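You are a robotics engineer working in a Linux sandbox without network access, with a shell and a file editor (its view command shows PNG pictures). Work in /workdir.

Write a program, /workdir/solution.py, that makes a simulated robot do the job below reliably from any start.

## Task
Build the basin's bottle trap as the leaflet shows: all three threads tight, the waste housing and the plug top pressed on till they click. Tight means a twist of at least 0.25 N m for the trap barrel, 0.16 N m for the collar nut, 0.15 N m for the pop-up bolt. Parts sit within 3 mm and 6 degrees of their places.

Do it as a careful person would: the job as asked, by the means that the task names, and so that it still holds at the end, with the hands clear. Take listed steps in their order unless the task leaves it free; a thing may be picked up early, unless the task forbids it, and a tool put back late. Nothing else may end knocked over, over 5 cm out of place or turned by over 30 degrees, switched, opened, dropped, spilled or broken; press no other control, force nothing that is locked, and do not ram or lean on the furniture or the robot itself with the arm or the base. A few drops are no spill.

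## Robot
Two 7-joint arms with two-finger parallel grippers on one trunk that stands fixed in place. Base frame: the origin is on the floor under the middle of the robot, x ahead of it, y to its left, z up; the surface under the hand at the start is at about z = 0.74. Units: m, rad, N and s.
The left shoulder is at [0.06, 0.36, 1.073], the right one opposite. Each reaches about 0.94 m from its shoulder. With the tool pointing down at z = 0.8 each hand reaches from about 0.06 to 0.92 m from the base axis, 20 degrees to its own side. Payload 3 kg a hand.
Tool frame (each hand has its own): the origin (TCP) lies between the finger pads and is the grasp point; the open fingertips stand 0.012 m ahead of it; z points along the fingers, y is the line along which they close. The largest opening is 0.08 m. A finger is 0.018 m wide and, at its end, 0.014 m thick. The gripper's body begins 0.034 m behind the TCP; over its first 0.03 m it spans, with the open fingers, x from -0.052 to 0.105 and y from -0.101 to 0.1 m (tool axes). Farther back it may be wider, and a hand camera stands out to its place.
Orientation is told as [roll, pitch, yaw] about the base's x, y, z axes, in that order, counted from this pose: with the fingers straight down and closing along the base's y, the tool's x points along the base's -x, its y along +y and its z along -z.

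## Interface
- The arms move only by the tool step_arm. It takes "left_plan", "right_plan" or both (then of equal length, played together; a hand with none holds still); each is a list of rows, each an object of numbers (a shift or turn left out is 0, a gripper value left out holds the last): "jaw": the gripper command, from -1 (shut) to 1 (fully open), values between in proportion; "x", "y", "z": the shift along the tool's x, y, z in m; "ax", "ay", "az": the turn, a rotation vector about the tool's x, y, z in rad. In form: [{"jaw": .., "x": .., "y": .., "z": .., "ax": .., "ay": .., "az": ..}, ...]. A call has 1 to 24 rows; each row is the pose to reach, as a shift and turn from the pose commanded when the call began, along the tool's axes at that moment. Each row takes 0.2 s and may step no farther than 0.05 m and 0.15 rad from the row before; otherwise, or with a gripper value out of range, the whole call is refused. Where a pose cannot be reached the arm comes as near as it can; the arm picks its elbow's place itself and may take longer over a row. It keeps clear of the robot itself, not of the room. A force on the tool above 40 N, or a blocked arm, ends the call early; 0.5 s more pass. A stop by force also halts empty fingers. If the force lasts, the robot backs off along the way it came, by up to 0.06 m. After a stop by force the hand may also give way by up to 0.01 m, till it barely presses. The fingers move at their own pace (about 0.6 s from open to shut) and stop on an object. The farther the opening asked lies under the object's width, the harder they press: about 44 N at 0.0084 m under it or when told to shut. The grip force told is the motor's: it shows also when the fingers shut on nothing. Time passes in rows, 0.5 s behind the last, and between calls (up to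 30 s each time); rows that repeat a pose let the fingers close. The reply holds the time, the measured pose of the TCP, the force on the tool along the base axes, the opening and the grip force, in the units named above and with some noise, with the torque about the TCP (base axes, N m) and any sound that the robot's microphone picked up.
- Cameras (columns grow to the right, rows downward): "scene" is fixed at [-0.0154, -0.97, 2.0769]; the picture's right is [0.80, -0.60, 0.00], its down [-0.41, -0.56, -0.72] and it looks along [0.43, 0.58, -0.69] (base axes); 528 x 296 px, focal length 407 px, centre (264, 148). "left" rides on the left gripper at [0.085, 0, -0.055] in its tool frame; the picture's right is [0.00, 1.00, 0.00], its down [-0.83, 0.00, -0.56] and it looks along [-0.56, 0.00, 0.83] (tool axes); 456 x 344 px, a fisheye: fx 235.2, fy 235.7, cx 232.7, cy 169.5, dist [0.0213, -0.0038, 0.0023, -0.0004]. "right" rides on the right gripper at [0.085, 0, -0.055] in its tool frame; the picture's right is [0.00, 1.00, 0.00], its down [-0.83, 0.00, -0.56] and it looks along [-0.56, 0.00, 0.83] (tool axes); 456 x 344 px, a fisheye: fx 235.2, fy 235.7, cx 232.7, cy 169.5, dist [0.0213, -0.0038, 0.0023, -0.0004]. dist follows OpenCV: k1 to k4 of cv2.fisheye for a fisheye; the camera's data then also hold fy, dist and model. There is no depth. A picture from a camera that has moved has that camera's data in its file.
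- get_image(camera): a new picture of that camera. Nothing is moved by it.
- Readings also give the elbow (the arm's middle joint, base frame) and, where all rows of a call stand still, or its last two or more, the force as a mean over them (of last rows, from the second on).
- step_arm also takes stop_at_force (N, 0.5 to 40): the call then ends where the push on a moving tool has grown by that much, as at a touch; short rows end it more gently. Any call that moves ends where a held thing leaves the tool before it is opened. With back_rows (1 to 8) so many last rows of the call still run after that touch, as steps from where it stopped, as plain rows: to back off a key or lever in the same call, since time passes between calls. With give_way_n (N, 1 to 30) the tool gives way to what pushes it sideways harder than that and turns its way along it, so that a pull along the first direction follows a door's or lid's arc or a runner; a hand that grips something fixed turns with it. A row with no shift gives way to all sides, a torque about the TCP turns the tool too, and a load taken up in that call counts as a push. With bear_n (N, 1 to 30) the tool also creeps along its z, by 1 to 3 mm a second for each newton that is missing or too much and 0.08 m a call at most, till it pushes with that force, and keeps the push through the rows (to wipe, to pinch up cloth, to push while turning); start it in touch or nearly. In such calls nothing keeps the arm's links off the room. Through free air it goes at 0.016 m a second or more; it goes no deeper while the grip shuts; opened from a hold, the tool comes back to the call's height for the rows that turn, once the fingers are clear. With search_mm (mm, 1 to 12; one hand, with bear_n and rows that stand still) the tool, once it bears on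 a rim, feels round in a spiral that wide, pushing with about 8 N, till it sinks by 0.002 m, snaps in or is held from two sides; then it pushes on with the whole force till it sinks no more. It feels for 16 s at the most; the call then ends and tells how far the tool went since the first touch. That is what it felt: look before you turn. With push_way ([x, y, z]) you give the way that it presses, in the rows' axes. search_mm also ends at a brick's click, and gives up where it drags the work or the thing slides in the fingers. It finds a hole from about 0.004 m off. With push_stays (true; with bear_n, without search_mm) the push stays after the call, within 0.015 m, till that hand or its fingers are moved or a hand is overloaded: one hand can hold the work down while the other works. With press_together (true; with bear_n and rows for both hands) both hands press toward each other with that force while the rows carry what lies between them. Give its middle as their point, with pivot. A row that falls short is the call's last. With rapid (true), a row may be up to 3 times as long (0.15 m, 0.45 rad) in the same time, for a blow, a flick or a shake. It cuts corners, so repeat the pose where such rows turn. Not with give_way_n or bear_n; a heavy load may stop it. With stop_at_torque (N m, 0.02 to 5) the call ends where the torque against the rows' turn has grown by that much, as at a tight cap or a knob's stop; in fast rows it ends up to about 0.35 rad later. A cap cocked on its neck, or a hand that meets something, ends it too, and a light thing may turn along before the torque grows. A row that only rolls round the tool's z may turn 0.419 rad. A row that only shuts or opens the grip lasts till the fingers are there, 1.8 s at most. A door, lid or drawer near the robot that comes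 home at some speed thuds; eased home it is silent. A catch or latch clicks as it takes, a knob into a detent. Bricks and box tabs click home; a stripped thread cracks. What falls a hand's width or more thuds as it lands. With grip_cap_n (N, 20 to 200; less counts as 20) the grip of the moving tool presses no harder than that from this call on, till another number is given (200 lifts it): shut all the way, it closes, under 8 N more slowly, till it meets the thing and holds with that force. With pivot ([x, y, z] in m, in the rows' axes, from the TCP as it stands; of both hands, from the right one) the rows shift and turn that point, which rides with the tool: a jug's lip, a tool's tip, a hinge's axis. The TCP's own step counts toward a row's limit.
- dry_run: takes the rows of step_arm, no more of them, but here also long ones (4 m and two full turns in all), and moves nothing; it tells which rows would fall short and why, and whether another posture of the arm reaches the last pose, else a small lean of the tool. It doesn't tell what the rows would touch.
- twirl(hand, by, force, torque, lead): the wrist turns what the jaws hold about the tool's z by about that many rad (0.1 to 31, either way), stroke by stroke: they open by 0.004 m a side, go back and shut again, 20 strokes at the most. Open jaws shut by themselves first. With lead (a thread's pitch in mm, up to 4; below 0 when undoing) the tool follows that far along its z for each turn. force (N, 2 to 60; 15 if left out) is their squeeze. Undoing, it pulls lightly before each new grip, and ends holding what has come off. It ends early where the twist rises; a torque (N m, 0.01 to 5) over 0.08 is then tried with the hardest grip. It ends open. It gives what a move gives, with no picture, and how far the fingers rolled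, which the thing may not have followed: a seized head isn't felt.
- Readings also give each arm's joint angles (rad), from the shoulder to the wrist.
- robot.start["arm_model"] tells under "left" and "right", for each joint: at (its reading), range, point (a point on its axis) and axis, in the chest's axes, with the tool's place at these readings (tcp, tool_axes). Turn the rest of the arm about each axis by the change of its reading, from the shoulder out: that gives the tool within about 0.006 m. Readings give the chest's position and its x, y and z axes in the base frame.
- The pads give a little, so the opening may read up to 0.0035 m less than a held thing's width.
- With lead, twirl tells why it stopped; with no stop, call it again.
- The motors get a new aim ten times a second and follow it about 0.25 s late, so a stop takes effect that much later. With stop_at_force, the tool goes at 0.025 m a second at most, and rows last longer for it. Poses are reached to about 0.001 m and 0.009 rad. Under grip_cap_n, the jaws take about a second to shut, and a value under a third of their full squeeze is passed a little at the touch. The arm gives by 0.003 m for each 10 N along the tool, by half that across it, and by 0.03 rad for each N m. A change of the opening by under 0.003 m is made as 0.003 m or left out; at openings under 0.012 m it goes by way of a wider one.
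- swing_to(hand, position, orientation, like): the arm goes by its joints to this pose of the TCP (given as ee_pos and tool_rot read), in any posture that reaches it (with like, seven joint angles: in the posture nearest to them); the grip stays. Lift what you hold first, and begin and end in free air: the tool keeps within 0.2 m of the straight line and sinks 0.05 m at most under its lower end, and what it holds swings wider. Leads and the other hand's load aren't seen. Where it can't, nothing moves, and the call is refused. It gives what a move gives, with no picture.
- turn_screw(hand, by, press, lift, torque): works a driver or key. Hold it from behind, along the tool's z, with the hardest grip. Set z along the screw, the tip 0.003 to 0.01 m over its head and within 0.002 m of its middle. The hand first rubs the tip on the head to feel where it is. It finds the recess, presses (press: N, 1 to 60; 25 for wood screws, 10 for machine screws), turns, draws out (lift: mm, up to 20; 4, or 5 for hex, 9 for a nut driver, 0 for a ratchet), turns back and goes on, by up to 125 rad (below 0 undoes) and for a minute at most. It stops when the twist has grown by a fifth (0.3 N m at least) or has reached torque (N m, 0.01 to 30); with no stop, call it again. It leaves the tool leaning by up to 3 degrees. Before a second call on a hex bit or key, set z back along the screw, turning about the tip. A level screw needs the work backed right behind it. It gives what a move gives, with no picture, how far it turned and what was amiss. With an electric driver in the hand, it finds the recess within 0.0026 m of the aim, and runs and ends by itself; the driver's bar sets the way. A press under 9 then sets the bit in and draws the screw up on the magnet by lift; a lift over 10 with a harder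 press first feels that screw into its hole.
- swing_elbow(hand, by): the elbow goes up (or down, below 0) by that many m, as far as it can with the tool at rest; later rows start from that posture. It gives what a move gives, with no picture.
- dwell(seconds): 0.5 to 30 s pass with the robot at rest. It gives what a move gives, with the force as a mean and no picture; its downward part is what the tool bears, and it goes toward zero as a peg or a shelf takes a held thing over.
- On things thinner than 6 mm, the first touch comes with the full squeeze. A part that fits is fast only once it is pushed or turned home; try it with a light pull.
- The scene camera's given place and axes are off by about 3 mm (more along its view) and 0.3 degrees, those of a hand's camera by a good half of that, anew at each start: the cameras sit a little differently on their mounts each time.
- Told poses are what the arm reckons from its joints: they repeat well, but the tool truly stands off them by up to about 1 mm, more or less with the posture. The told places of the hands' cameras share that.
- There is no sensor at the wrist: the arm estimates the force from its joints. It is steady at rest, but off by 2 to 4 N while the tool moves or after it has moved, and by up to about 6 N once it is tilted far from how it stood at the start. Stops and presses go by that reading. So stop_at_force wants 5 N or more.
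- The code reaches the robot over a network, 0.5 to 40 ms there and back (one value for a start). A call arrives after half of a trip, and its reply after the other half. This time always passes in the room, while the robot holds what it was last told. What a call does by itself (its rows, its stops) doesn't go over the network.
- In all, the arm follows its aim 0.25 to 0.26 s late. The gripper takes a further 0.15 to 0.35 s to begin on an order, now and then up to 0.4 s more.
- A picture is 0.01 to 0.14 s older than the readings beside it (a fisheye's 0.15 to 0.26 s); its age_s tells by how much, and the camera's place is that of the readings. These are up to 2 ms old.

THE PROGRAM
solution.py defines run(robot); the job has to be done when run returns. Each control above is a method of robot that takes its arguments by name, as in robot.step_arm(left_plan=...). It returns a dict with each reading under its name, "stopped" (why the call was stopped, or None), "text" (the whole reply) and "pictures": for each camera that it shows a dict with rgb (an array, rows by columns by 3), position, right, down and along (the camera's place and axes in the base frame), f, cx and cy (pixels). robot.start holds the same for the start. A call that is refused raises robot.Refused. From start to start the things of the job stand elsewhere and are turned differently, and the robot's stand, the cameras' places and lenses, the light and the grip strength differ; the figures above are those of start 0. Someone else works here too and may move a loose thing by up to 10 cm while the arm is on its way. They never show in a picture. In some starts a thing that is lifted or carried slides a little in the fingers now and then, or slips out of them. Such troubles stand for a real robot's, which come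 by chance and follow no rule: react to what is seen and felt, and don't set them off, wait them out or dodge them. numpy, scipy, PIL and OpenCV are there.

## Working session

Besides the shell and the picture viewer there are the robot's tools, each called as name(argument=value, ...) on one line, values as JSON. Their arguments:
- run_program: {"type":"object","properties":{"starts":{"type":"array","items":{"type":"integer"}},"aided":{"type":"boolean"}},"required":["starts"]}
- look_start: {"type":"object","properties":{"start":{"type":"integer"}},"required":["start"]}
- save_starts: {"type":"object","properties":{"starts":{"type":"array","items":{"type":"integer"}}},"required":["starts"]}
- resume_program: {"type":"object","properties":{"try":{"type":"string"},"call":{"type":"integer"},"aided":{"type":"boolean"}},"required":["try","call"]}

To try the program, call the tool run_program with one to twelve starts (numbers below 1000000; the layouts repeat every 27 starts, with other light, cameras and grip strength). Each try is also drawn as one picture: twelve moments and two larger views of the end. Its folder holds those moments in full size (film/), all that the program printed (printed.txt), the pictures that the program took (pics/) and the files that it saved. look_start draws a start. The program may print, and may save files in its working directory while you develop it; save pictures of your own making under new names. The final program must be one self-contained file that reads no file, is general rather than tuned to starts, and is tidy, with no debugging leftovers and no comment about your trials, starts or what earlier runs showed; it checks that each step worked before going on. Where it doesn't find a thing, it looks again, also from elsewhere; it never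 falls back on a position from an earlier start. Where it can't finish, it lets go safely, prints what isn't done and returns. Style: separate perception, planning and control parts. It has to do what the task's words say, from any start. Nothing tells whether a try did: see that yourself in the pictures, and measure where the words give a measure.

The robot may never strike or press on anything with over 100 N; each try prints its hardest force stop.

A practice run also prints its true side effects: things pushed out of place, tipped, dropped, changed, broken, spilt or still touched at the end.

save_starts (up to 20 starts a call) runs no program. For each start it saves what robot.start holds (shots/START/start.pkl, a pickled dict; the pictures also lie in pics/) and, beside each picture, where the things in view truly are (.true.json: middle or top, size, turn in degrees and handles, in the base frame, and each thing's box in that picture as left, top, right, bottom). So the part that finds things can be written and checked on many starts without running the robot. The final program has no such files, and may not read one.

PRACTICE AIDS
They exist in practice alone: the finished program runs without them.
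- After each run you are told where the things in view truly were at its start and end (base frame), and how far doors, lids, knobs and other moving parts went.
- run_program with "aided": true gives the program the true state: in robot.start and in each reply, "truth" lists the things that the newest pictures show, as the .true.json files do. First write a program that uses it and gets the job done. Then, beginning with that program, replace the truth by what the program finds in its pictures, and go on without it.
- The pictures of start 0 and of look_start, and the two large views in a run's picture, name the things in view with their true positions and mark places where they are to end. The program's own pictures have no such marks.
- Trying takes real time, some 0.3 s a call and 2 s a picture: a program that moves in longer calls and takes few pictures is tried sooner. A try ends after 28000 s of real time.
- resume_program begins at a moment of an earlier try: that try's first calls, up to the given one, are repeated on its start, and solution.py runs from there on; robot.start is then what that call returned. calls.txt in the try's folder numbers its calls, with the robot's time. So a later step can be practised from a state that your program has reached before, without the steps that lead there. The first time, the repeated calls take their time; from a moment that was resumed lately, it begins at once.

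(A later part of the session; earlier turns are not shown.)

run_program(starts=[100,101,102,103,104,105,106,107,108,109,110,111], aided=true)

```text
start 100: the program ran to its end; ended at 75 s after 60 calls; force stops 0; side effects: none; picture: runs/030_start100/film.png
truly, at the start (base frame, m): hair sieve middle [0.675, -0.004, 0.777], turned -121.0 degrees; base seal middle [0.722, 0.205, 0.759], turned -90.0 degrees; dip tube middle [0.905, 0.265, 0.797], turned -159.0 degrees; tube washer middle [0.862, 0.42, 0.751], turned 21.0 degrees; waste gasket middle [0.722, -0.155, 0.76], turned -90.0 degrees; strainer flange middle [0.794, -0.136, 0.757], turned 2.0 degrees; trap barrel middle [0.717, 0.31, 0.772], turned -173.0 degrees; collar nut middle [0.752, -0.017, 0.758], turned 148.0 degrees; waste housing middle [0.67, 0.096, 0.769], turned 105.0 degrees; pop-up bolt middle [0.86, -0.155, 0.759], turned 58.0 degrees; plug top middle [0.851, -0.294, 0.758], turned -123.0 degrees; trap base middle [0.79, 0.07, 0.776], turned -90.0 degrees
truly, at the end (base frame, m): hair sieve middle [0.677, -0.004, 0.777], turned -136.0 degrees; base seal middle [0.722, 0.205, 0.759], turned -90.0 degrees; dip tube middle [0.905, 0.265, 0.797], turned -159.0 degrees; tube washer middle [0.862, 0.42, 0.751], turned 21.0 degrees; waste gasket middle [0.722, -0.155, 0.76], turned -90.0 degrees; strainer flange middle [0.794, -0.136, 0.757], turned 2.0 degrees; trap barrel middle [0.717, 0.31, 0.772], turned -173.0 degrees; collar nut middle [0.753, -0.017, 0.758], turned 148.0 degrees; waste housing middle [0.67, 0.096, 0.769], turned 105.0 degrees; pop-up bolt middle [0.858, -0.149, 0.759], turned 108.0 degrees; plug top middle [0.851, -0.294, 0.758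], turned -123.0 degrees; trap base middle [0.79, 0.07, 0.776], turned -90.0 degrees
STOP stopped in row 5 (left hand): the held thing left the tool; the commanded pose is now the measured one
hair sieve g 21.9 ([0, 0, 30], 1, 0.0067) ([0, 0, 31], 1, 0.0067) ([-2, 1, 181], 0, 0.0) 0, 0.0, 1.0]]
heard: thud
stopped in row 5 (left hand): the held thing left the tool; the commanded pose is now the measured one {'name': 'hair sieve', 'centre': [0.677, -0.004, 0.777], 'size': [0.042, 0.042, 0.058], 'yaw': -136.0, 'tilt': 0, 'foot_top_z': [0.748, 0.806]}
collar nut g 28.9 ([0, 0, 6], 0, 0.0493) ([0, 0, 7], 0, 0.0493) ([0, 0, 7], 0, 0.0493) ([0, 0, 7], 0, 0.0493) ([-1, 0, 6], 0, 0.0493) 
waste housing g 28.8 ([0, 0, 9], 0, 0.0554) ([0, 0, 9], 0, 0.0554) ([-1, 0, 10], 0, 0.0554) ([-1, 1, 9], 1, 0.0554) ([-1, 0, 9], 0, 0.0554)

start 101: the program ran to its end; ended at 81 s after 67 calls; force stops 0; side effects: none; picture: runs/030_start101/film.png
truly, at the start (base frame, m): hair sieve middle [0.758, 0.166, 0.777], turned 126.0 degrees; base seal middle [0.672, 0.105, 0.759], turned -90.0 degrees; dip tube middle [0.781, 0.096, 0.797], turned -118.0 degrees; tube washer middle [0.616, 0.054, 0.751], turned -79.0 degrees; waste gasket middle [0.672, -0.255, 0.76], turned -90.0 degrees; strainer flange middle [0.658, -0.166, 0.757], turned -106.0 degrees; trap barrel middle [0.617, 0.307, 0.771], turned -116.0 degrees; collar nut middle [0.637, -0.051, 0.758], turned 74.0 degrees; waste housing middle [0.767, -0.163, 0.769], turned -86.0 degrees; pop-up bolt middle [0.756, -0.336, 0.759], turned 34.0 degrees; plug top middle [0.758, -0.41, 0.755], turned -22.0 degrees; trap base middle [0.74, -0.03, 0.776], turned -90.0 degrees; grey draining board middle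 [0.74, -0.03, 0.755], turned -90.0 degrees
truly, at the end (base frame, m): hair sieve middle [0.758, 0.166, 0.777], turned 126.0 degrees; base seal middle [0.672, 0.105, 0.759], turned -90.0 degrees; dip tube middle [0.781, 0.096, 0.797], turned -117.0 degrees; tube washer middle [0.616, 0.054, 0.751], turned -79.0 degrees; waste gasket middle [0.672, -0.255, 0.76], turned -90.0 degrees; strainer flange middle [0.658, -0.166, 0.757], turned -106.0 degrees; trap barrel middle [0.617, 0.307, 0.771], turned -116.0 degrees; collar nut middle [0.637, -0.051, 0.758], turned 74.0 degrees; waste housing middle [0.766, -0.162, 0.769], turned -86.0 degrees; pop-up bolt middle [0.761, -0.333, 0.759], turned 34.0 degrees; plug top middle [0.758, -0.41, 0.755], turned -22.0 degrees; trap base middle [0.74, -0.03, 0.776], turned -90.0 degrees
dip tube g 46.6 ([0, 0, 37], 0, 0.0315) ([0, 0, 37], 0, 0.0315) ([0, 0, 37], 0, 0.0315) ([0, 1, 37], 0, 0.0315) ([-1, 0, 38], 0, 0.0315) 
collar nut g 47.2 ([-1, 1, 9], 0, 0.0486) ([0, 1, 8], 0, 0.0486) ([0, 0, 8], 0, 0.0486) ([-1, 0, 8], 0, 0.0486) ([0, 0, 8], 0, 0.0486) 
waste housing g 46.7 ([0, 1, 8], 1, 0.0558) ([1, 1, 9], 1, 0.0558) ([1, 1, 8], 1, 0.0558) ([0, 1, 8], 1, 0.0558) ([1, 1, 8], 2, 0.0558)

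start 102: the program ran to its end; ended at 82 s after 67 calls; force stops 0; side effects: none; picture: runs/030_start102/film.png
truly, at the start (base frame, m): hair sieve middle [0.668, 0.247, 0.777], turned -87.0 degrees; base seal middle [0.672, 0.155, 0.759], turned -90.0 degrees; dip tube middle [0.851, 0.358, 0.797], turned -128.0 degrees; tube washer middle [0.711, 0.09, 0.751], turned -117.0 degrees; waste gasket middle [0.672, -0.205, 0.76], turned -90.0 degrees; strainer flange middle [0.827, -0.159, 0.757], turned 91.0 degrees; trap barrel middle [0.603, 0.043, 0.767], turned -7.0 degrees; collar nut middle [0.732, -0.083, 0.758], turned -95.0 degrees; waste housing middle [0.806, -0.063, 0.769], turned -98.0 degrees; pop-up bolt middle [0.744, -0.157, 0.759], turned -43.0 degrees; plug top middle [0.752, -0.32, 0.758], turned 14.0 degrees; trap base middle [0.74, 0.02, 0.776], turned -90.0 degrees; grey draining board middle [0.74, 0.02, 0.755], turned -90.0 degrees
truly, at the end (base frame, m): hair sieve middle [0.668, 0.246, 0.777], turned -87.0 degrees; base seal middle [0.672, 0.155, 0.759], turned -90.0 degrees; dip tube middle [0.851, 0.358, 0.797], turned -128.0 degrees; tube washer middle [0.711, 0.09, 0.751], turned -117.0 degrees; waste gasket middle [0.672, -0.205, 0.76], turned -90.0 degrees; strainer flange middle [0.827, -0.159, 0.757], turned 91.0 degrees; trap barrel middle [0.603, 0.043, 0.767], turned -7.0 degrees; collar nut middle [0.731, -0.082, 0.758], turned -95.0 degrees; waste housing middle [0.806, -0.063, 0.769], turned -98.0 degrees; pop-up bolt middle [0.746, -0.162, 0.759], turned -72.0 degrees; plug top middle [0.752, -0.321, 0.758], turned 14.0 degrees
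hair sieve g 42.3 ([0, 0, 31], 1, 0.0068) ([0, 0, 31], 0, 0.0068) ([-1, -1, 31], 0, 0.0068) ([-1, 0, 31], 0, 0.0068) ([0, 0, 31], 0, 0.0068) 
collar nut g 41.9 ([-1, 0, 9], 0, 0.0492) ([0, 0, 7], 0, 0.0492) ([-1, 0, 8], 0, 0.0492) ([-1, 0, 8], 0, 0.0492) ([0, 0, 8], 0, 0.0492) 
plug top g 42.4 ([0, 0, 6], 0, 0.0564) ([-1, 0, 5], 0, 0.0564) ([0, 0, 6], 0, 0.0564) ([-1, 0, 5], 0, 0.0564) ([-1, 0, 5], 0, 0.0564)

start 103: the program ran to its end; ended at 90 s after 72 calls; force stops 0; side effects: none; picture: runs/030_start103/film.png
truly, at the start (base frame, m): hair sieve middle [0.811, 0.258, 0.777], turned -66.0 degrees; base seal middle [0.672, 0.205, 0.759], turned -90.0 degrees; dip tube middle [0.84, 0.4, 0.797], turned 31.0 degrees; tube washer middle [0.813, 0.023, 0.751], turned 139.0 degrees; waste gasket middle [0.672, -0.155, 0.76], turned -90.0 degrees; strainer flange middle [0.634, 0.035, 0.757], turned 124.0 degrees; trap barrel middle [0.682, 0.381, 0.772], turned -7.0 degrees; collar nut middle [0.731, -0.239, 0.758], turned 123.0 degrees; waste housing middle [0.818, -0.207, 0.769], turned -80.0 degrees; pop-up bolt middle [0.739, -0.064, 0.759], turned 151.0 degrees; plug top middle [0.824, -0.308, 0.756], turned -137.0 degrees; trap base middle [0.74, 0.07, 0.776], turned -90.0 degrees; grey draining board middle [0.74, 0.07, 0.755], turned -90.0 degrees
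truly, at the end (base frame, m): hair sieve middle [0.825, 0.34, 0.777], turned -66.0 degrees; base seal middle [0.672, 0.205, 0.759], turned -90.0 degrees; dip tube middle [0.841, 0.399, 0.797], turned 30.0 degrees; tube washer middle [0.813, 0.023, 0.751], turned 139.0 degrees; waste gasket middle [0.672, -0.155, 0.76], turned -90.0 degrees; strainer flange middle [0.634, 0.035, 0.757], turned 124.0 degrees; trap barrel middle [0.682, 0.381, 0.772], turned -7.0 degrees; collar nut middle [0.73, -0.239, 0.758], turned 123.0 degrees; waste housing middle [0.817, -0.207, 0.769], turned -80.0 degrees; pop-up bolt middle [0.734, -0.063, 0.759], turned 163.0 degrees; plug top middle [0.824, -0.308, 0.756], turned -137.0 degrees; trap base middle [0.74, 0.07, 0.776], turned -90.0 degrees; grey draining board middle [0.74, 0.07, 0.755], turned -90.0 degrees
MOVED hair sieve [0.811, 0.258, 0.777] [0.825, 0.34, 0.777]
dip tube g 39.1 ([0, 0, 37], 0, 0.0317) ([0, 0, 37], 0, 0.0317) ([0, 0, 37], 0, 0.0317) ([0, 0, 38], 0, 0.0317) ([0, 0, 37], 0, 0.0317) 
collar nut g 39.1 ([0, 0, 7], 0, 0.0486) ([0, -1, 7], 1, 0.0486) ([0, 0, 8], 0, 0.0486) ([-1, -1, 7], 0, 0.0486) ([0, 0, 7], 1, 0.0486) 
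waste housing g 38.9 ([0, 0, 9], 0, 0.0558) ([0, 0, 8], 0, 0.0558) ([1, 0, 8], 1, 0.0558) ([1, 0, 9], 0, 0.0558) ([0, 0, 8], 0, 0.0558)

start 104: the program ran to its end; ended at 83 s after 67 calls; force stops 0; side effects: none; picture: runs/030_start104/film.png
truly, at the start (base frame, m): hair sieve middle [0.835, 0.355, 0.777], turned -110.0 degrees; base seal middle [0.672, 0.155, 0.759], turned -90.0 degrees; dip tube middle [0.701, 0.236, 0.797], turned 90.0 degrees; tube washer middle [0.874, 0.25, 0.749], turned -60.0 degrees; waste gasket middle [0.672, -0.205, 0.76], turned -90.0 degrees; strainer flange middle [0.826, 0.038, 0.757], turned 95.0 degrees; trap barrel middle [0.663, 0.362, 0.772], turned 21.0 degrees; collar nut middle [0.716, -0.288, 0.758], turned -105.0 degrees; waste housing middle [0.658, 0.072, 0.769], turned -130.0 degrees; pop-up bolt middle [0.737, -0.194, 0.759], turned 133.0 degrees; plug top middle [0.835, -0.314, 0.758], turned 79.0 degrees; trap base middle [0.74, 0.02, 0.776], turned -90.0 degrees; grey draining board middle [0.74, 0.02, 0.755], turned -90.0 degrees; bottle trap leaflet middle [1.034, -0.076, 0.873], turned -92.0 degrees
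truly, at the end (base frame, m): hair sieve middle [0.836, 0.355, 0.777], turned -110.0 degrees; base seal middle [0.672, 0.155, 0.759], turned -90.0 degrees; dip tube middle [0.702, 0.237, 0.797], turned 90.0 degrees; tube washer middle [0.873, 0.25, 0.75], turned -60.0 degrees; waste gasket middle [0.672, -0.205, 0.76], turned -90.0 degrees; strainer flange middle [0.826, 0.038, 0.757], turned 95.0 degrees; trap barrel middle [0.664, 0.362, 0.773], turned 21.0 degrees; collar nut middle [0.716, -0.288, 0.758], turned -105.0 degrees; waste housing middle [0.658, 0.072, 0.769], turned -130.0 degrees; pop-up bolt middle [0.735, -0.188, 0.759], turned 115.0 degrees; plug top middle [0.835, -0.314, 0.758], turned 79.0 degrees
hair sieve g 41.6 ([-1, 0, 31], 0, 0.0067) ([-1, 1, 31], 1, 0.0067) ([-1, 1, 31], 1, 0.0067) ([0, 0, 31], 0, 0.0067) ([-2, 1, 30], 0, 0.0067) 
dip tube g 42.2 ([-1, 0, 37], 0, 0.0317) ([-1, 0, 37], 1, 0.0317) ([-1, 0, 37], 0, 0.0317) ([-1, -1, 37], 1, 0.0317) ([-1, -1, 37], 1, 0.0317) 
collar nut g 42.2 ([0, 0, 21], 0, 0.0486) ([0, 0, 21], 0, 0.0486) ([0, 0, 22], 0, 0.0486) ([0, 0, 22], 0, 0.0486) ([0, -1, 21], 0, 0.0486)

start 105: the program ran to its end; ended at 75 s after 60 calls; force stops 0; side effects: none; picture: runs/030_start105/film.png
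truly, at the start (base frame, m): hair sieve middle [0.653, 0.021, 0.777], turned -165.0 degrees; base seal middle [0.672, 0.205, 0.759], turned -90.0 degrees; dip tube middle [0.65, 0.389, 0.797], turned 136.0 degrees; tube washer middle [0.872, 0.384, 0.75], turned 124.0 degrees; waste gasket middle [0.672, -0.155, 0.76], turned -90.0 degrees; strainer flange middle [0.806, -0.19, 0.757], turned 93.0 degrees; trap barrel middle [0.812, 0.27, 0.772], turned -177.0 degrees; collar nut middle [0.62, 0.131, 0.758], turned 159.0 degrees; waste housing middle [0.817, 0.082, 0.769], turned -88.0 degrees; pop-up bolt middle [0.855, -0.257, 0.759], turned 145.0 degrees; plug top middle [0.761, -0.299, 0.758], turned -30.0 degrees; trap base middle [0.74, 0.07, 0.776], turned -90.0 degrees; grey draining board middle [0.74, 0.07, 0.755], turned -90.0 degrees
truly, at the end (base frame, m): hair sieve middle [0.653, 0.021, 0.777], turned -165.0 degrees; base seal middle [0.672, 0.205, 0.759], turned -90.0 degrees; dip tube middle [0.65, 0.388, 0.797], turned 131.0 degrees; tube washer middle [0.872, 0.384, 0.75], turned 124.0 degrees; waste gasket middle [0.672, -0.155, 0.76], turned -90.0 degrees; strainer flange middle [0.806, -0.19, 0.757], turned 93.0 degrees; trap barrel middle [0.812, 0.27, 0.772], turned -177.0 degrees; collar nut middle [0.621, 0.13, 0.758], turned 159.0 degrees; waste housing middle [0.817, 0.082, 0.769], turned -88.0 degrees; pop-up bolt middle [0.851, -0.253, 0.759], turned 135.0 degrees; plug top middle [0.761, -0.299, 0.758], turned -30.0 degrees; trap base middle [0.74, 0.07, 0.776], turned -90.0 degrees; grey draining board middle [0.74, 0.07, 0.755], turned -90.0 degrees
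hair sieve g 43.9 ([0, 0, 31], 0, 0.0068) ([-1, -1, 31], 0, 0.0068) ([0, 0, 31], 0, 0.0068) ([0, 0, 30], 0, 0.0068) ([0, 0, 31], 0, 0.0068) 
STOP stopped in row 4 (left hand): the held thing left the tool; the commanded pose is now the measured one
dip tube g 34.4 ([0, -1, 37], 0, 0.0317) ([-1, 1, 76], 0, 0.0115) [-0.0001, 0.0, 1.0]]
stopped in row 4 (left hand): the held thing left the tool; the commanded pose is now the measured one ([-1, 1, 197], 0, 0.0) {'name': 'dip tube', 'centre': [0.65, 0.388, 0.797], 'size': [0.032, 0.032, 0.098], 'yaw': 131.0, 'tilt': 0, 'foot_top_z': [0.748, 0.846]}
collar nut g 44.1 ([0, 0, 8], 0, 0.0486) ([0, 0, 8], 0, 0.0486) ([0, 0, 8], 1, 0.0486) ([0, 0, 8], 0, 0.0486) ([0, 0, 9], 0, 0.0486)

start 106: the program ran to its end; ended at 66 s after 52 calls; force stops 0; side effects: none; picture: runs/030_start106/film.png
truly, at the start (base frame, m): hair sieve middle [0.746, -0.137, 0.777], turned 169.0 degrees; base seal middle [0.672, 0.105, 0.759], turned -90.0 degrees; dip tube middle [0.892, 0.387, 0.756], turned 133.0 degrees; tube washer middle [0.746, 0.319, 0.751], turned 34.0 degrees; waste gasket middle [0.672, -0.255, 0.76], turned -90.0 degrees; strainer flange middle [0.817, -0.08, 0.757], turned 3.0 degrees; trap barrel middle [0.768, 0.205, 0.772], turned 164.0 degrees; collar nut middle [0.665, -0.004, 0.758], turned 17.0 degrees; waste housing middle [0.666, -0.107, 0.769], turned -158.0 degrees; pop-up bolt middle [0.717, -0.39, 0.759], turned 77.0 degrees; plug top middle [0.792, -0.36, 0.758], turned 35.0 degrees; trap base middle [0.74, -0.03, 0.776], turned -90.0 degrees; grey draining board middle [0.74, -0.03, 0.755], turned -90.0 degrees
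truly, at the end (base frame, m): hair sieve middle [0.746, -0.137, 0.777], turned 169.0 degrees; base seal middle [0.672, 0.105, 0.759], turned -90.0 degrees; dip tube middle [0.892, 0.387, 0.756], turned 133.0 degrees; tube washer middle [0.746, 0.319, 0.751], turned 34.0 degrees; waste gasket middle [0.672, -0.255, 0.76], turned -90.0 degrees; strainer flange middle [0.817, -0.08, 0.757], turned 3.0 degrees; trap barrel middle [0.768, 0.205, 0.772], turned 164.0 degrees; collar nut middle [0.664, -0.004, 0.758], turned 17.0 degrees; waste housing middle [0.666, -0.107, 0.769], turned -159.0 degrees; pop-up bolt middle [0.717, -0.39, 0.759], turned 77.0 degrees; plug top middle [0.734, -0.297, 0.758], turned 30.0 degrees; trap base middle [0.74, -0.03, 0.776], turned -90.0 degrees
collar nut g 39.8 ([1, 0, 6], 0, 0.0493) ([1, 0, 6], 0, 0.0493) ([2, 0, 7], 0, 0.0493) ([0, 0, 7], 0, 0.0493) ([1, 0, 7], 0, 0.0493) 
waste housing g 40.1 ([0, 0, 9], 0, 0.0554) ([0, 0, 8], 0, 0.0554) ([0, 0, 9], 0, 0.0554) ([-1, 0, 8], 0, 0.0554) ([0, 1, 8], 0, 0.0554) 
MOVED plug top [0.792, -0.36, 0.758] [0.734, -0.297, 0.758]

start 107: the program ran to its end; ended at 82 s after 67 calls; force stops 0; side effects: none; picture: runs/030_start107/film.png
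truly, at the start (base frame, m): hair sieve middle [0.78, 0.048, 0.777], turned -81.0 degrees; base seal middle [0.672, 0.105, 0.759], turned -90.0 degrees; dip tube middle [0.818, 0.318, 0.797], turned -157.0 degrees; tube washer middle [0.659, 0.066, 0.751], turned 117.0 degrees; waste gasket middle [0.672, -0.255, 0.76], turned -90.0 degrees; strainer flange middle [0.788, -0.226, 0.757], turned 156.0 degrees; trap barrel middle [0.748, 0.215, 0.772], turned 109.0 degrees; collar nut middle [0.631, -0.153, 0.758], turned 22.0 degrees; waste housing middle [0.824, -0.078, 0.769], turned 170.0 degrees; pop-up bolt middle [0.741, -0.107, 0.759], turned 168.0 degrees; plug top middle [0.815, -0.399, 0.758], turned 123.0 degrees; trap base middle [0.74, -0.03, 0.776], turned -90.0 degrees; grey draining board middle [0.74, -0.03, 0.755], turned -90.0 degrees
truly, at the end (base frame, m): hair sieve middle [0.779, 0.048, 0.777], turned -82.0 degrees; base seal middle [0.672, 0.105, 0.759], turned -90.0 degrees; dip tube middle [0.817, 0.32, 0.797], turned -156.0 degrees; tube washer middle [0.659, 0.066, 0.751], turned 117.0 degrees; waste gasket middle [0.672, -0.255, 0.76], turned -90.0 degrees; strainer flange middle [0.788, -0.226, 0.757], turned 156.0 degrees; trap barrel middle [0.748, 0.215, 0.772], turned 109.0 degrees; collar nut middle [0.631, -0.153, 0.758], turned 23.0 degrees; waste housing middle [0.824, -0.078, 0.769], turned 170.0 degrees; pop-up bolt middle [0.742, -0.101, 0.759], turned 74.0 degrees; plug top middle [0.815, -0.399, 0.758], turned 123.0 degrees; trap base middle [0.74, -0.03, 0.776], turned -90.0 degrees
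hair sieve g 43.8 ([1, 1, 31], 0, 0.0066) ([1, 1, 32], 0, 0.0066) ([0, 1, 31], 0, 0.0066) ([0, 1, 31], 1, 0.0066) ([0, 1, 31], 0, 0.0066) 
dip tube g 44.0 ([-1, 0, 38], 0, 0.0315) ([-1, 1, 37], 0, 0.0315) ([0, 1, 38], 0, 0.0315) ([-1, 1, 38], 1, 0.0315) ([-1, 1, 38], 1, 0.0315) 
collar nut g 43.4 ([-1, 0, 7], 0, 0.0489) ([-1, 0, 7], 1, 0.0489) ([0, 0, 7], 0, 0.0489) ([0, 0, 7], 0, 0.0489) ([-1, 0, 8], 0, 0.0489)

start 108: the program ran to its end; ended at 82 s after 67 calls; force stops 0; side effects: none; picture: runs/030_start108/film.png
truly, at the start (base frame, m): hair sieve middle [0.623, 0.103, 0.777], turned -169.0 degrees; base seal middle [0.672, 0.205, 0.759], turned -90.0 degrees; dip tube middle [0.842, 0.393, 0.797], turned -134.0 degrees; tube washer middle [0.708, 0.365, 0.751], turned 75.0 degrees; waste gasket middle [0.672, -0.155, 0.76], turned -90.0 degrees; strainer flange middle [0.652, -0.299, 0.757], turned 88.0 degrees; trap barrel middle [0.788, 0.153, 0.772], turned 26.0 degrees; collar nut middle [0.64, -0.006, 0.758], turned -40.0 degrees; waste housing middle [0.824, -0.115, 0.769], turned -34.0 degrees; pop-up bolt middle [0.84, -0.322, 0.751], turned 157.0 degrees; plug top middle [0.733, -0.058, 0.758], turned -174.0 degrees; trap base middle [0.74, 0.07, 0.776], turned -90.0 degrees; grey draining board middle [0.74, 0.07, 0.755], turned -90.0 degrees
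truly, at the end (base frame, m): hair sieve middle [0.622, 0.101, 0.777], turned -170.0 degrees; base seal middle [0.672, 0.205, 0.759], turned -90.0 degrees; dip tube middle [0.842, 0.393, 0.797], turned -134.0 degrees; tube washer middle [0.708, 0.365, 0.751], turned 75.0 degrees; waste gasket middle [0.672, -0.155, 0.76], turned -90.0 degrees; strainer flange middle [0.652, -0.299, 0.757], turned 88.0 degrees; trap barrel middle [0.788, 0.153, 0.772], turned 26.0 degrees; collar nut middle [0.64, -0.006, 0.758], turned -40.0 degrees; waste housing middle [0.824, -0.115, 0.769], turned -34.0 degrees; pop-up bolt middle [0.84, -0.322, 0.751], turned 157.0 degrees; plug top middle [0.733, -0.058, 0.758], turned -174.0 degrees; trap base middle [0.74, 0.07, 0.776], turned -90.0 degrees; grey draining board middle [0.74, 0.07, 0.755], turned -90.0 degrees
hair sieve g 49.2 ([0, -1, 31], 1, 0.0067) ([-1, -1, 31], 1, 0.0067) ([-1, -1, 31], 1, 0.0067) ([0, -1, 30], 0, 0.0067) ([0, -1, 31], 1, 0.0067) 
dip tube g 48.6 ([0, -1, 36], 1, 0.0319) ([0, -1, 35], 1, 0.0319) ([0, 0, 36], 1, 0.0319) ([0, 0, 35], 1, 0.0319) ([0, 0, 36], 1, 0.0319) 
collar nut g 49.0 ([0, 0, 7], 0, 0.0492) ([0, 0, 8], 0, 0.0492) ([0, 0, 9], 0, 0.0492) ([0, 0, 8], 0, 0.0492) ([0, 0, 8], 0, 0.0492)

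start 109: the program ran to its end; ended at 83 s after 67 calls; force stops 0; side effects: none; picture: runs/030_start109/film.png
truly, at the start (base frame, m): hair sieve middle [0.774, 0.078, 0.777], turned 88.0 degrees; base seal middle [0.672, 0.105, 0.759], turned -90.0 degrees; dip tube middle [0.688, 0.297, 0.797], turned -105.0 degrees; tube washer middle [0.848, 0.179, 0.751], turned -153.0 degrees; waste gasket middle [0.672, -0.255, 0.76], turned -90.0 degrees; strainer flange middle [0.769, -0.223, 0.757], turned -112.0 degrees; trap barrel middle [0.752, 0.177, 0.772], turned -91.0 degrees; collar nut middle [0.812, -0.118, 0.758], turned 125.0 degrees; waste housing middle [0.618, 0.001, 0.769], turned -108.0 degrees; pop-up bolt middle [0.734, -0.12, 0.759], turned 15.0 degrees; plug top middle [0.804, -0.411, 0.755], turned 15.0 degrees; trap base middle [0.74, -0.03, 0.776], turned -90.0 degrees; grey draining board middle [0.74, -0.03, 0.755], turned -90.0 degrees
truly, at the end (base frame, m): hair sieve middle [0.773, 0.078, 0.777], turned 88.0 degrees; base seal middle [0.672, 0.105, 0.759], turned -90.0 degrees; dip tube middle [0.688, 0.298, 0.797], turned -105.0 degrees; tube washer middle [0.848, 0.179, 0.751], turned -153.0 degrees; waste gasket middle [0.672, -0.255, 0.76], turned -90.0 degrees; strainer flange middle [0.769, -0.223, 0.757], turned -112.0 degrees; trap barrel middle [0.752, 0.177, 0.772], turned -91.0 degrees; collar nut middle [0.812, -0.118, 0.758], turned 124.0 degrees; waste housing middle [0.618, 0.001, 0.769], turned -109.0 degrees; pop-up bolt middle [0.739, -0.119, 0.759], turned 14.0 degrees; plug top middle [0.804, -0.411, 0.755], turned 15.0 degrees; trap base middle [0.74, -0.03, 0.776], turned -90.0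 degrees
hair sieve g 43.0 ([0, 0, 31], 0, 0.0066) ([0, 0, 30], 1, 0.0069) ([0, 0, 32], 1, 0.0069) ([0, 0, 31], 0, 0.0069) ([1, 0, 31], 0, 0.0069) 
dip tube g 43.1 ([0, 0, 37], 0, 0.032) ([0, 0, 37], 0, 0.032) ([0, 0, 37], 0, 0.032) ([0, 0, 37], 0, 0.032) ([0, 0, 37], 0, 0.032) 
collar nut g 42.8 ([0, 0, 6], 0, 0.0486) ([1, 0, 6], 0, 0.0486) ([0, 1, 7], 0, 0.0486) ([0, 0, 7], 1, 0.0486) ([0, 1, 7], 0, 0.0486)

start 110: the program ran to its end; ended at 84 s after 67 calls; force stops 0; side effects: none; picture: runs/030_start110/film.png
truly, at the start (base frame, m): hair sieve middle [0.666, -0.069, 0.777], turned 59.0 degrees; base seal middle [0.672, 0.105, 0.759], turned -90.0 degrees; dip tube middle [0.797, 0.175, 0.797], turned 73.0 degrees; tube washer middle [0.817, -0.04, 0.751], turned 170.0 degrees; waste gasket middle [0.672, -0.255, 0.76], turned -90.0 degrees; strainer flange middle [0.771, -0.279, 0.757], turned 0.0 degrees; trap barrel middle [0.608, 0.266, 0.768], turned -28.0 degrees; collar nut middle [0.604, -0.402, 0.755], turned -91.0 degrees; waste housing middle [0.811, 0.096, 0.769], turned 107.0 degrees; pop-up bolt middle [0.723, -0.374, 0.759], turned 70.0 degrees; plug top middle [0.849, -0.385, 0.758], turned -70.0 degrees; trap base middle [0.74, -0.03, 0.776], turned -90.0 degrees; grey draining board middle [0.74, -0.03, 0.755], turned -90.0 degrees
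truly, at the end (base frame, m): hair sieve middle [0.665, -0.069, 0.777], turned 59.0 degrees; base seal middle [0.672, 0.105, 0.759], turned -90.0 degrees; dip tube middle [0.796, 0.176, 0.797], turned 73.0 degrees; tube washer middle [0.817, -0.04, 0.751], turned 170.0 degrees; waste gasket middle [0.672, -0.255, 0.76], turned -90.0 degrees; strainer flange middle [0.771, -0.278, 0.757], turned 0.0 degrees; trap barrel middle [0.608, 0.266, 0.768], turned -28.0 degrees; collar nut middle [0.604, -0.402, 0.755], turned -91.0 degrees; waste housing middle [0.811, 0.096, 0.769], turned 108.0 degrees; pop-up bolt middle [0.725, -0.369, 0.759], turned 73.0 degrees; plug top middle [0.849, -0.385, 0.758], turned -70.0 degrees; trap base middle [0.74, -0.03, 0.776], turned -90.0 degrees
hair sieve g 38.7 ([0, 0, 31], 1, 0.0069) ([0, 0, 31], 1, 0.0069) ([0, 0, 31], 0, 0.0069) ([1, 0, 30], 1, 0.0069) ([0, 0, 31], 1, 0.0069) 
dip tube g 38.6 ([0, 0, 38], 0, 0.032) ([0, 1, 39], 0, 0.032) ([1, 0, 38], 0, 0.032) ([1, 0, 38], 0, 0.032) ([0, 0, 38], 0, 0.032) 
strainer flange g 38.5 ([-1, 0, 7], 0, 0.0574) ([-1, 0, 8], 1, 0.0574) ([-1, 0, 7], 1, 0.0574) ([-1, -1, 7], 0, 0.0574) ([-1, 0, 7], 1, 0.0574)

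start 111: the program ran to its end; ended at 83 s after 67 calls; force stops 0; side effects: none; picture: runs/030_start111/film.png
truly, at the start (base frame, m): hair sieve middle [0.63, 0.068, 0.777], turned 12.0 degrees; base seal middle [0.672, 0.205, 0.759], turned -90.0 degrees; dip tube middle [0.837, 0.353, 0.797], turned -118.0 degrees; tube washer middle [0.712, 0.263, 0.751], turned -17.0 degrees; waste gasket middle [0.672, -0.155, 0.76], turned -90.0 degrees; strainer flange middle [0.754, -0.098, 0.757], turned 95.0 degrees; trap barrel middle [0.818, 0.174, 0.772], turned -21.0 degrees; collar nut middle [0.814, -0.185, 0.758], turned -60.0 degrees; waste housing middle [0.819, 0.081, 0.769], turned -91.0 degrees; pop-up bolt middle [0.623, -0.294, 0.759], turned 65.0 degrees; plug top middle [0.79, -0.272, 0.758], turned 103.0 degrees; trap base middle [0.74, 0.07, 0.776], turned -90.0 degrees; grey draining board middle [0.74, 0.07, 0.755], turned -90.0 degrees
truly, at the end (base frame, m): hair sieve middle [0.63, 0.068, 0.777], turned 12.0 degrees; base seal middle [0.672, 0.205, 0.759], turned -90.0 degrees; dip tube middle [0.836, 0.352, 0.797], turned -117.0 degrees; tube washer middle [0.712, 0.263, 0.751], turned -17.0 degrees; waste gasket middle [0.672, -0.155, 0.76], turned -90.0 degrees; strainer flange middle [0.754, -0.098, 0.757], turned 95.0 degrees; trap barrel middle [0.818, 0.174, 0.772], turned -21.0 degrees; collar nut middle [0.814, -0.185, 0.758], turned -60.0 degrees; waste housing middle [0.819, 0.081, 0.769], turned -91.0 degrees; pop-up bolt middle [0.623, -0.294, 0.759], turned 65.0 degrees; plug top middle [0.79, -0.272, 0.758], turned 103.0 degrees; trap base middle [0.74, 0.07, 0.776], turned -90.0 degrees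; grey draining board middle [0.74, 0.07, 0.755], turned -90.0 degrees
hair sieve g 35.9 ([0, -1, 31], 1, 0.0069) ([0, 0, 30], 1, 0.0069) ([0, 0, 30], 1, 0.0069) ([0, 0, 31], 1, 0.0069) ([0, 0, 30], 1, 0.0069) 
dip tube g 35.9 ([-1, 0, 37], 0, 0.0314) ([0, 0, 37], 0, 0.0314) ([0, 0, 37], 0, 0.0314) ([0, 0, 37], 0, 0.0314) ([1, 0, 37], 0, 0.0314) 
collar nut g 36.3 ([0, 0, 8], 0, 0.0488) ([0, 0, 8], 1, 0.0488) ([0, 0, 8], 0, 0.0488) ([0, 0, 8], 0, 0.0488) ([0, 0, 8], 0, 0.0488)
```

```bash
cd /workdir; ls runs
```

```text
002_start1
004_start0
005_start0
006_start0
007_start0
008_start0
009_start0
010_start7
011_start7
012_start7
013_start7
014_start7
015_start7
016_start7
017_start7
018_start7
019_start7
020_start7
021_start7
022_start7
023_start7
024_start7
025_start7
026_start7
027_start7
028_start7
029_start7
030_start100
030_start101
030_start102
030_start103
030_start104
030_start105
030_start106
030_start107
030_start108
030_start109
030_start110
030_start111
```

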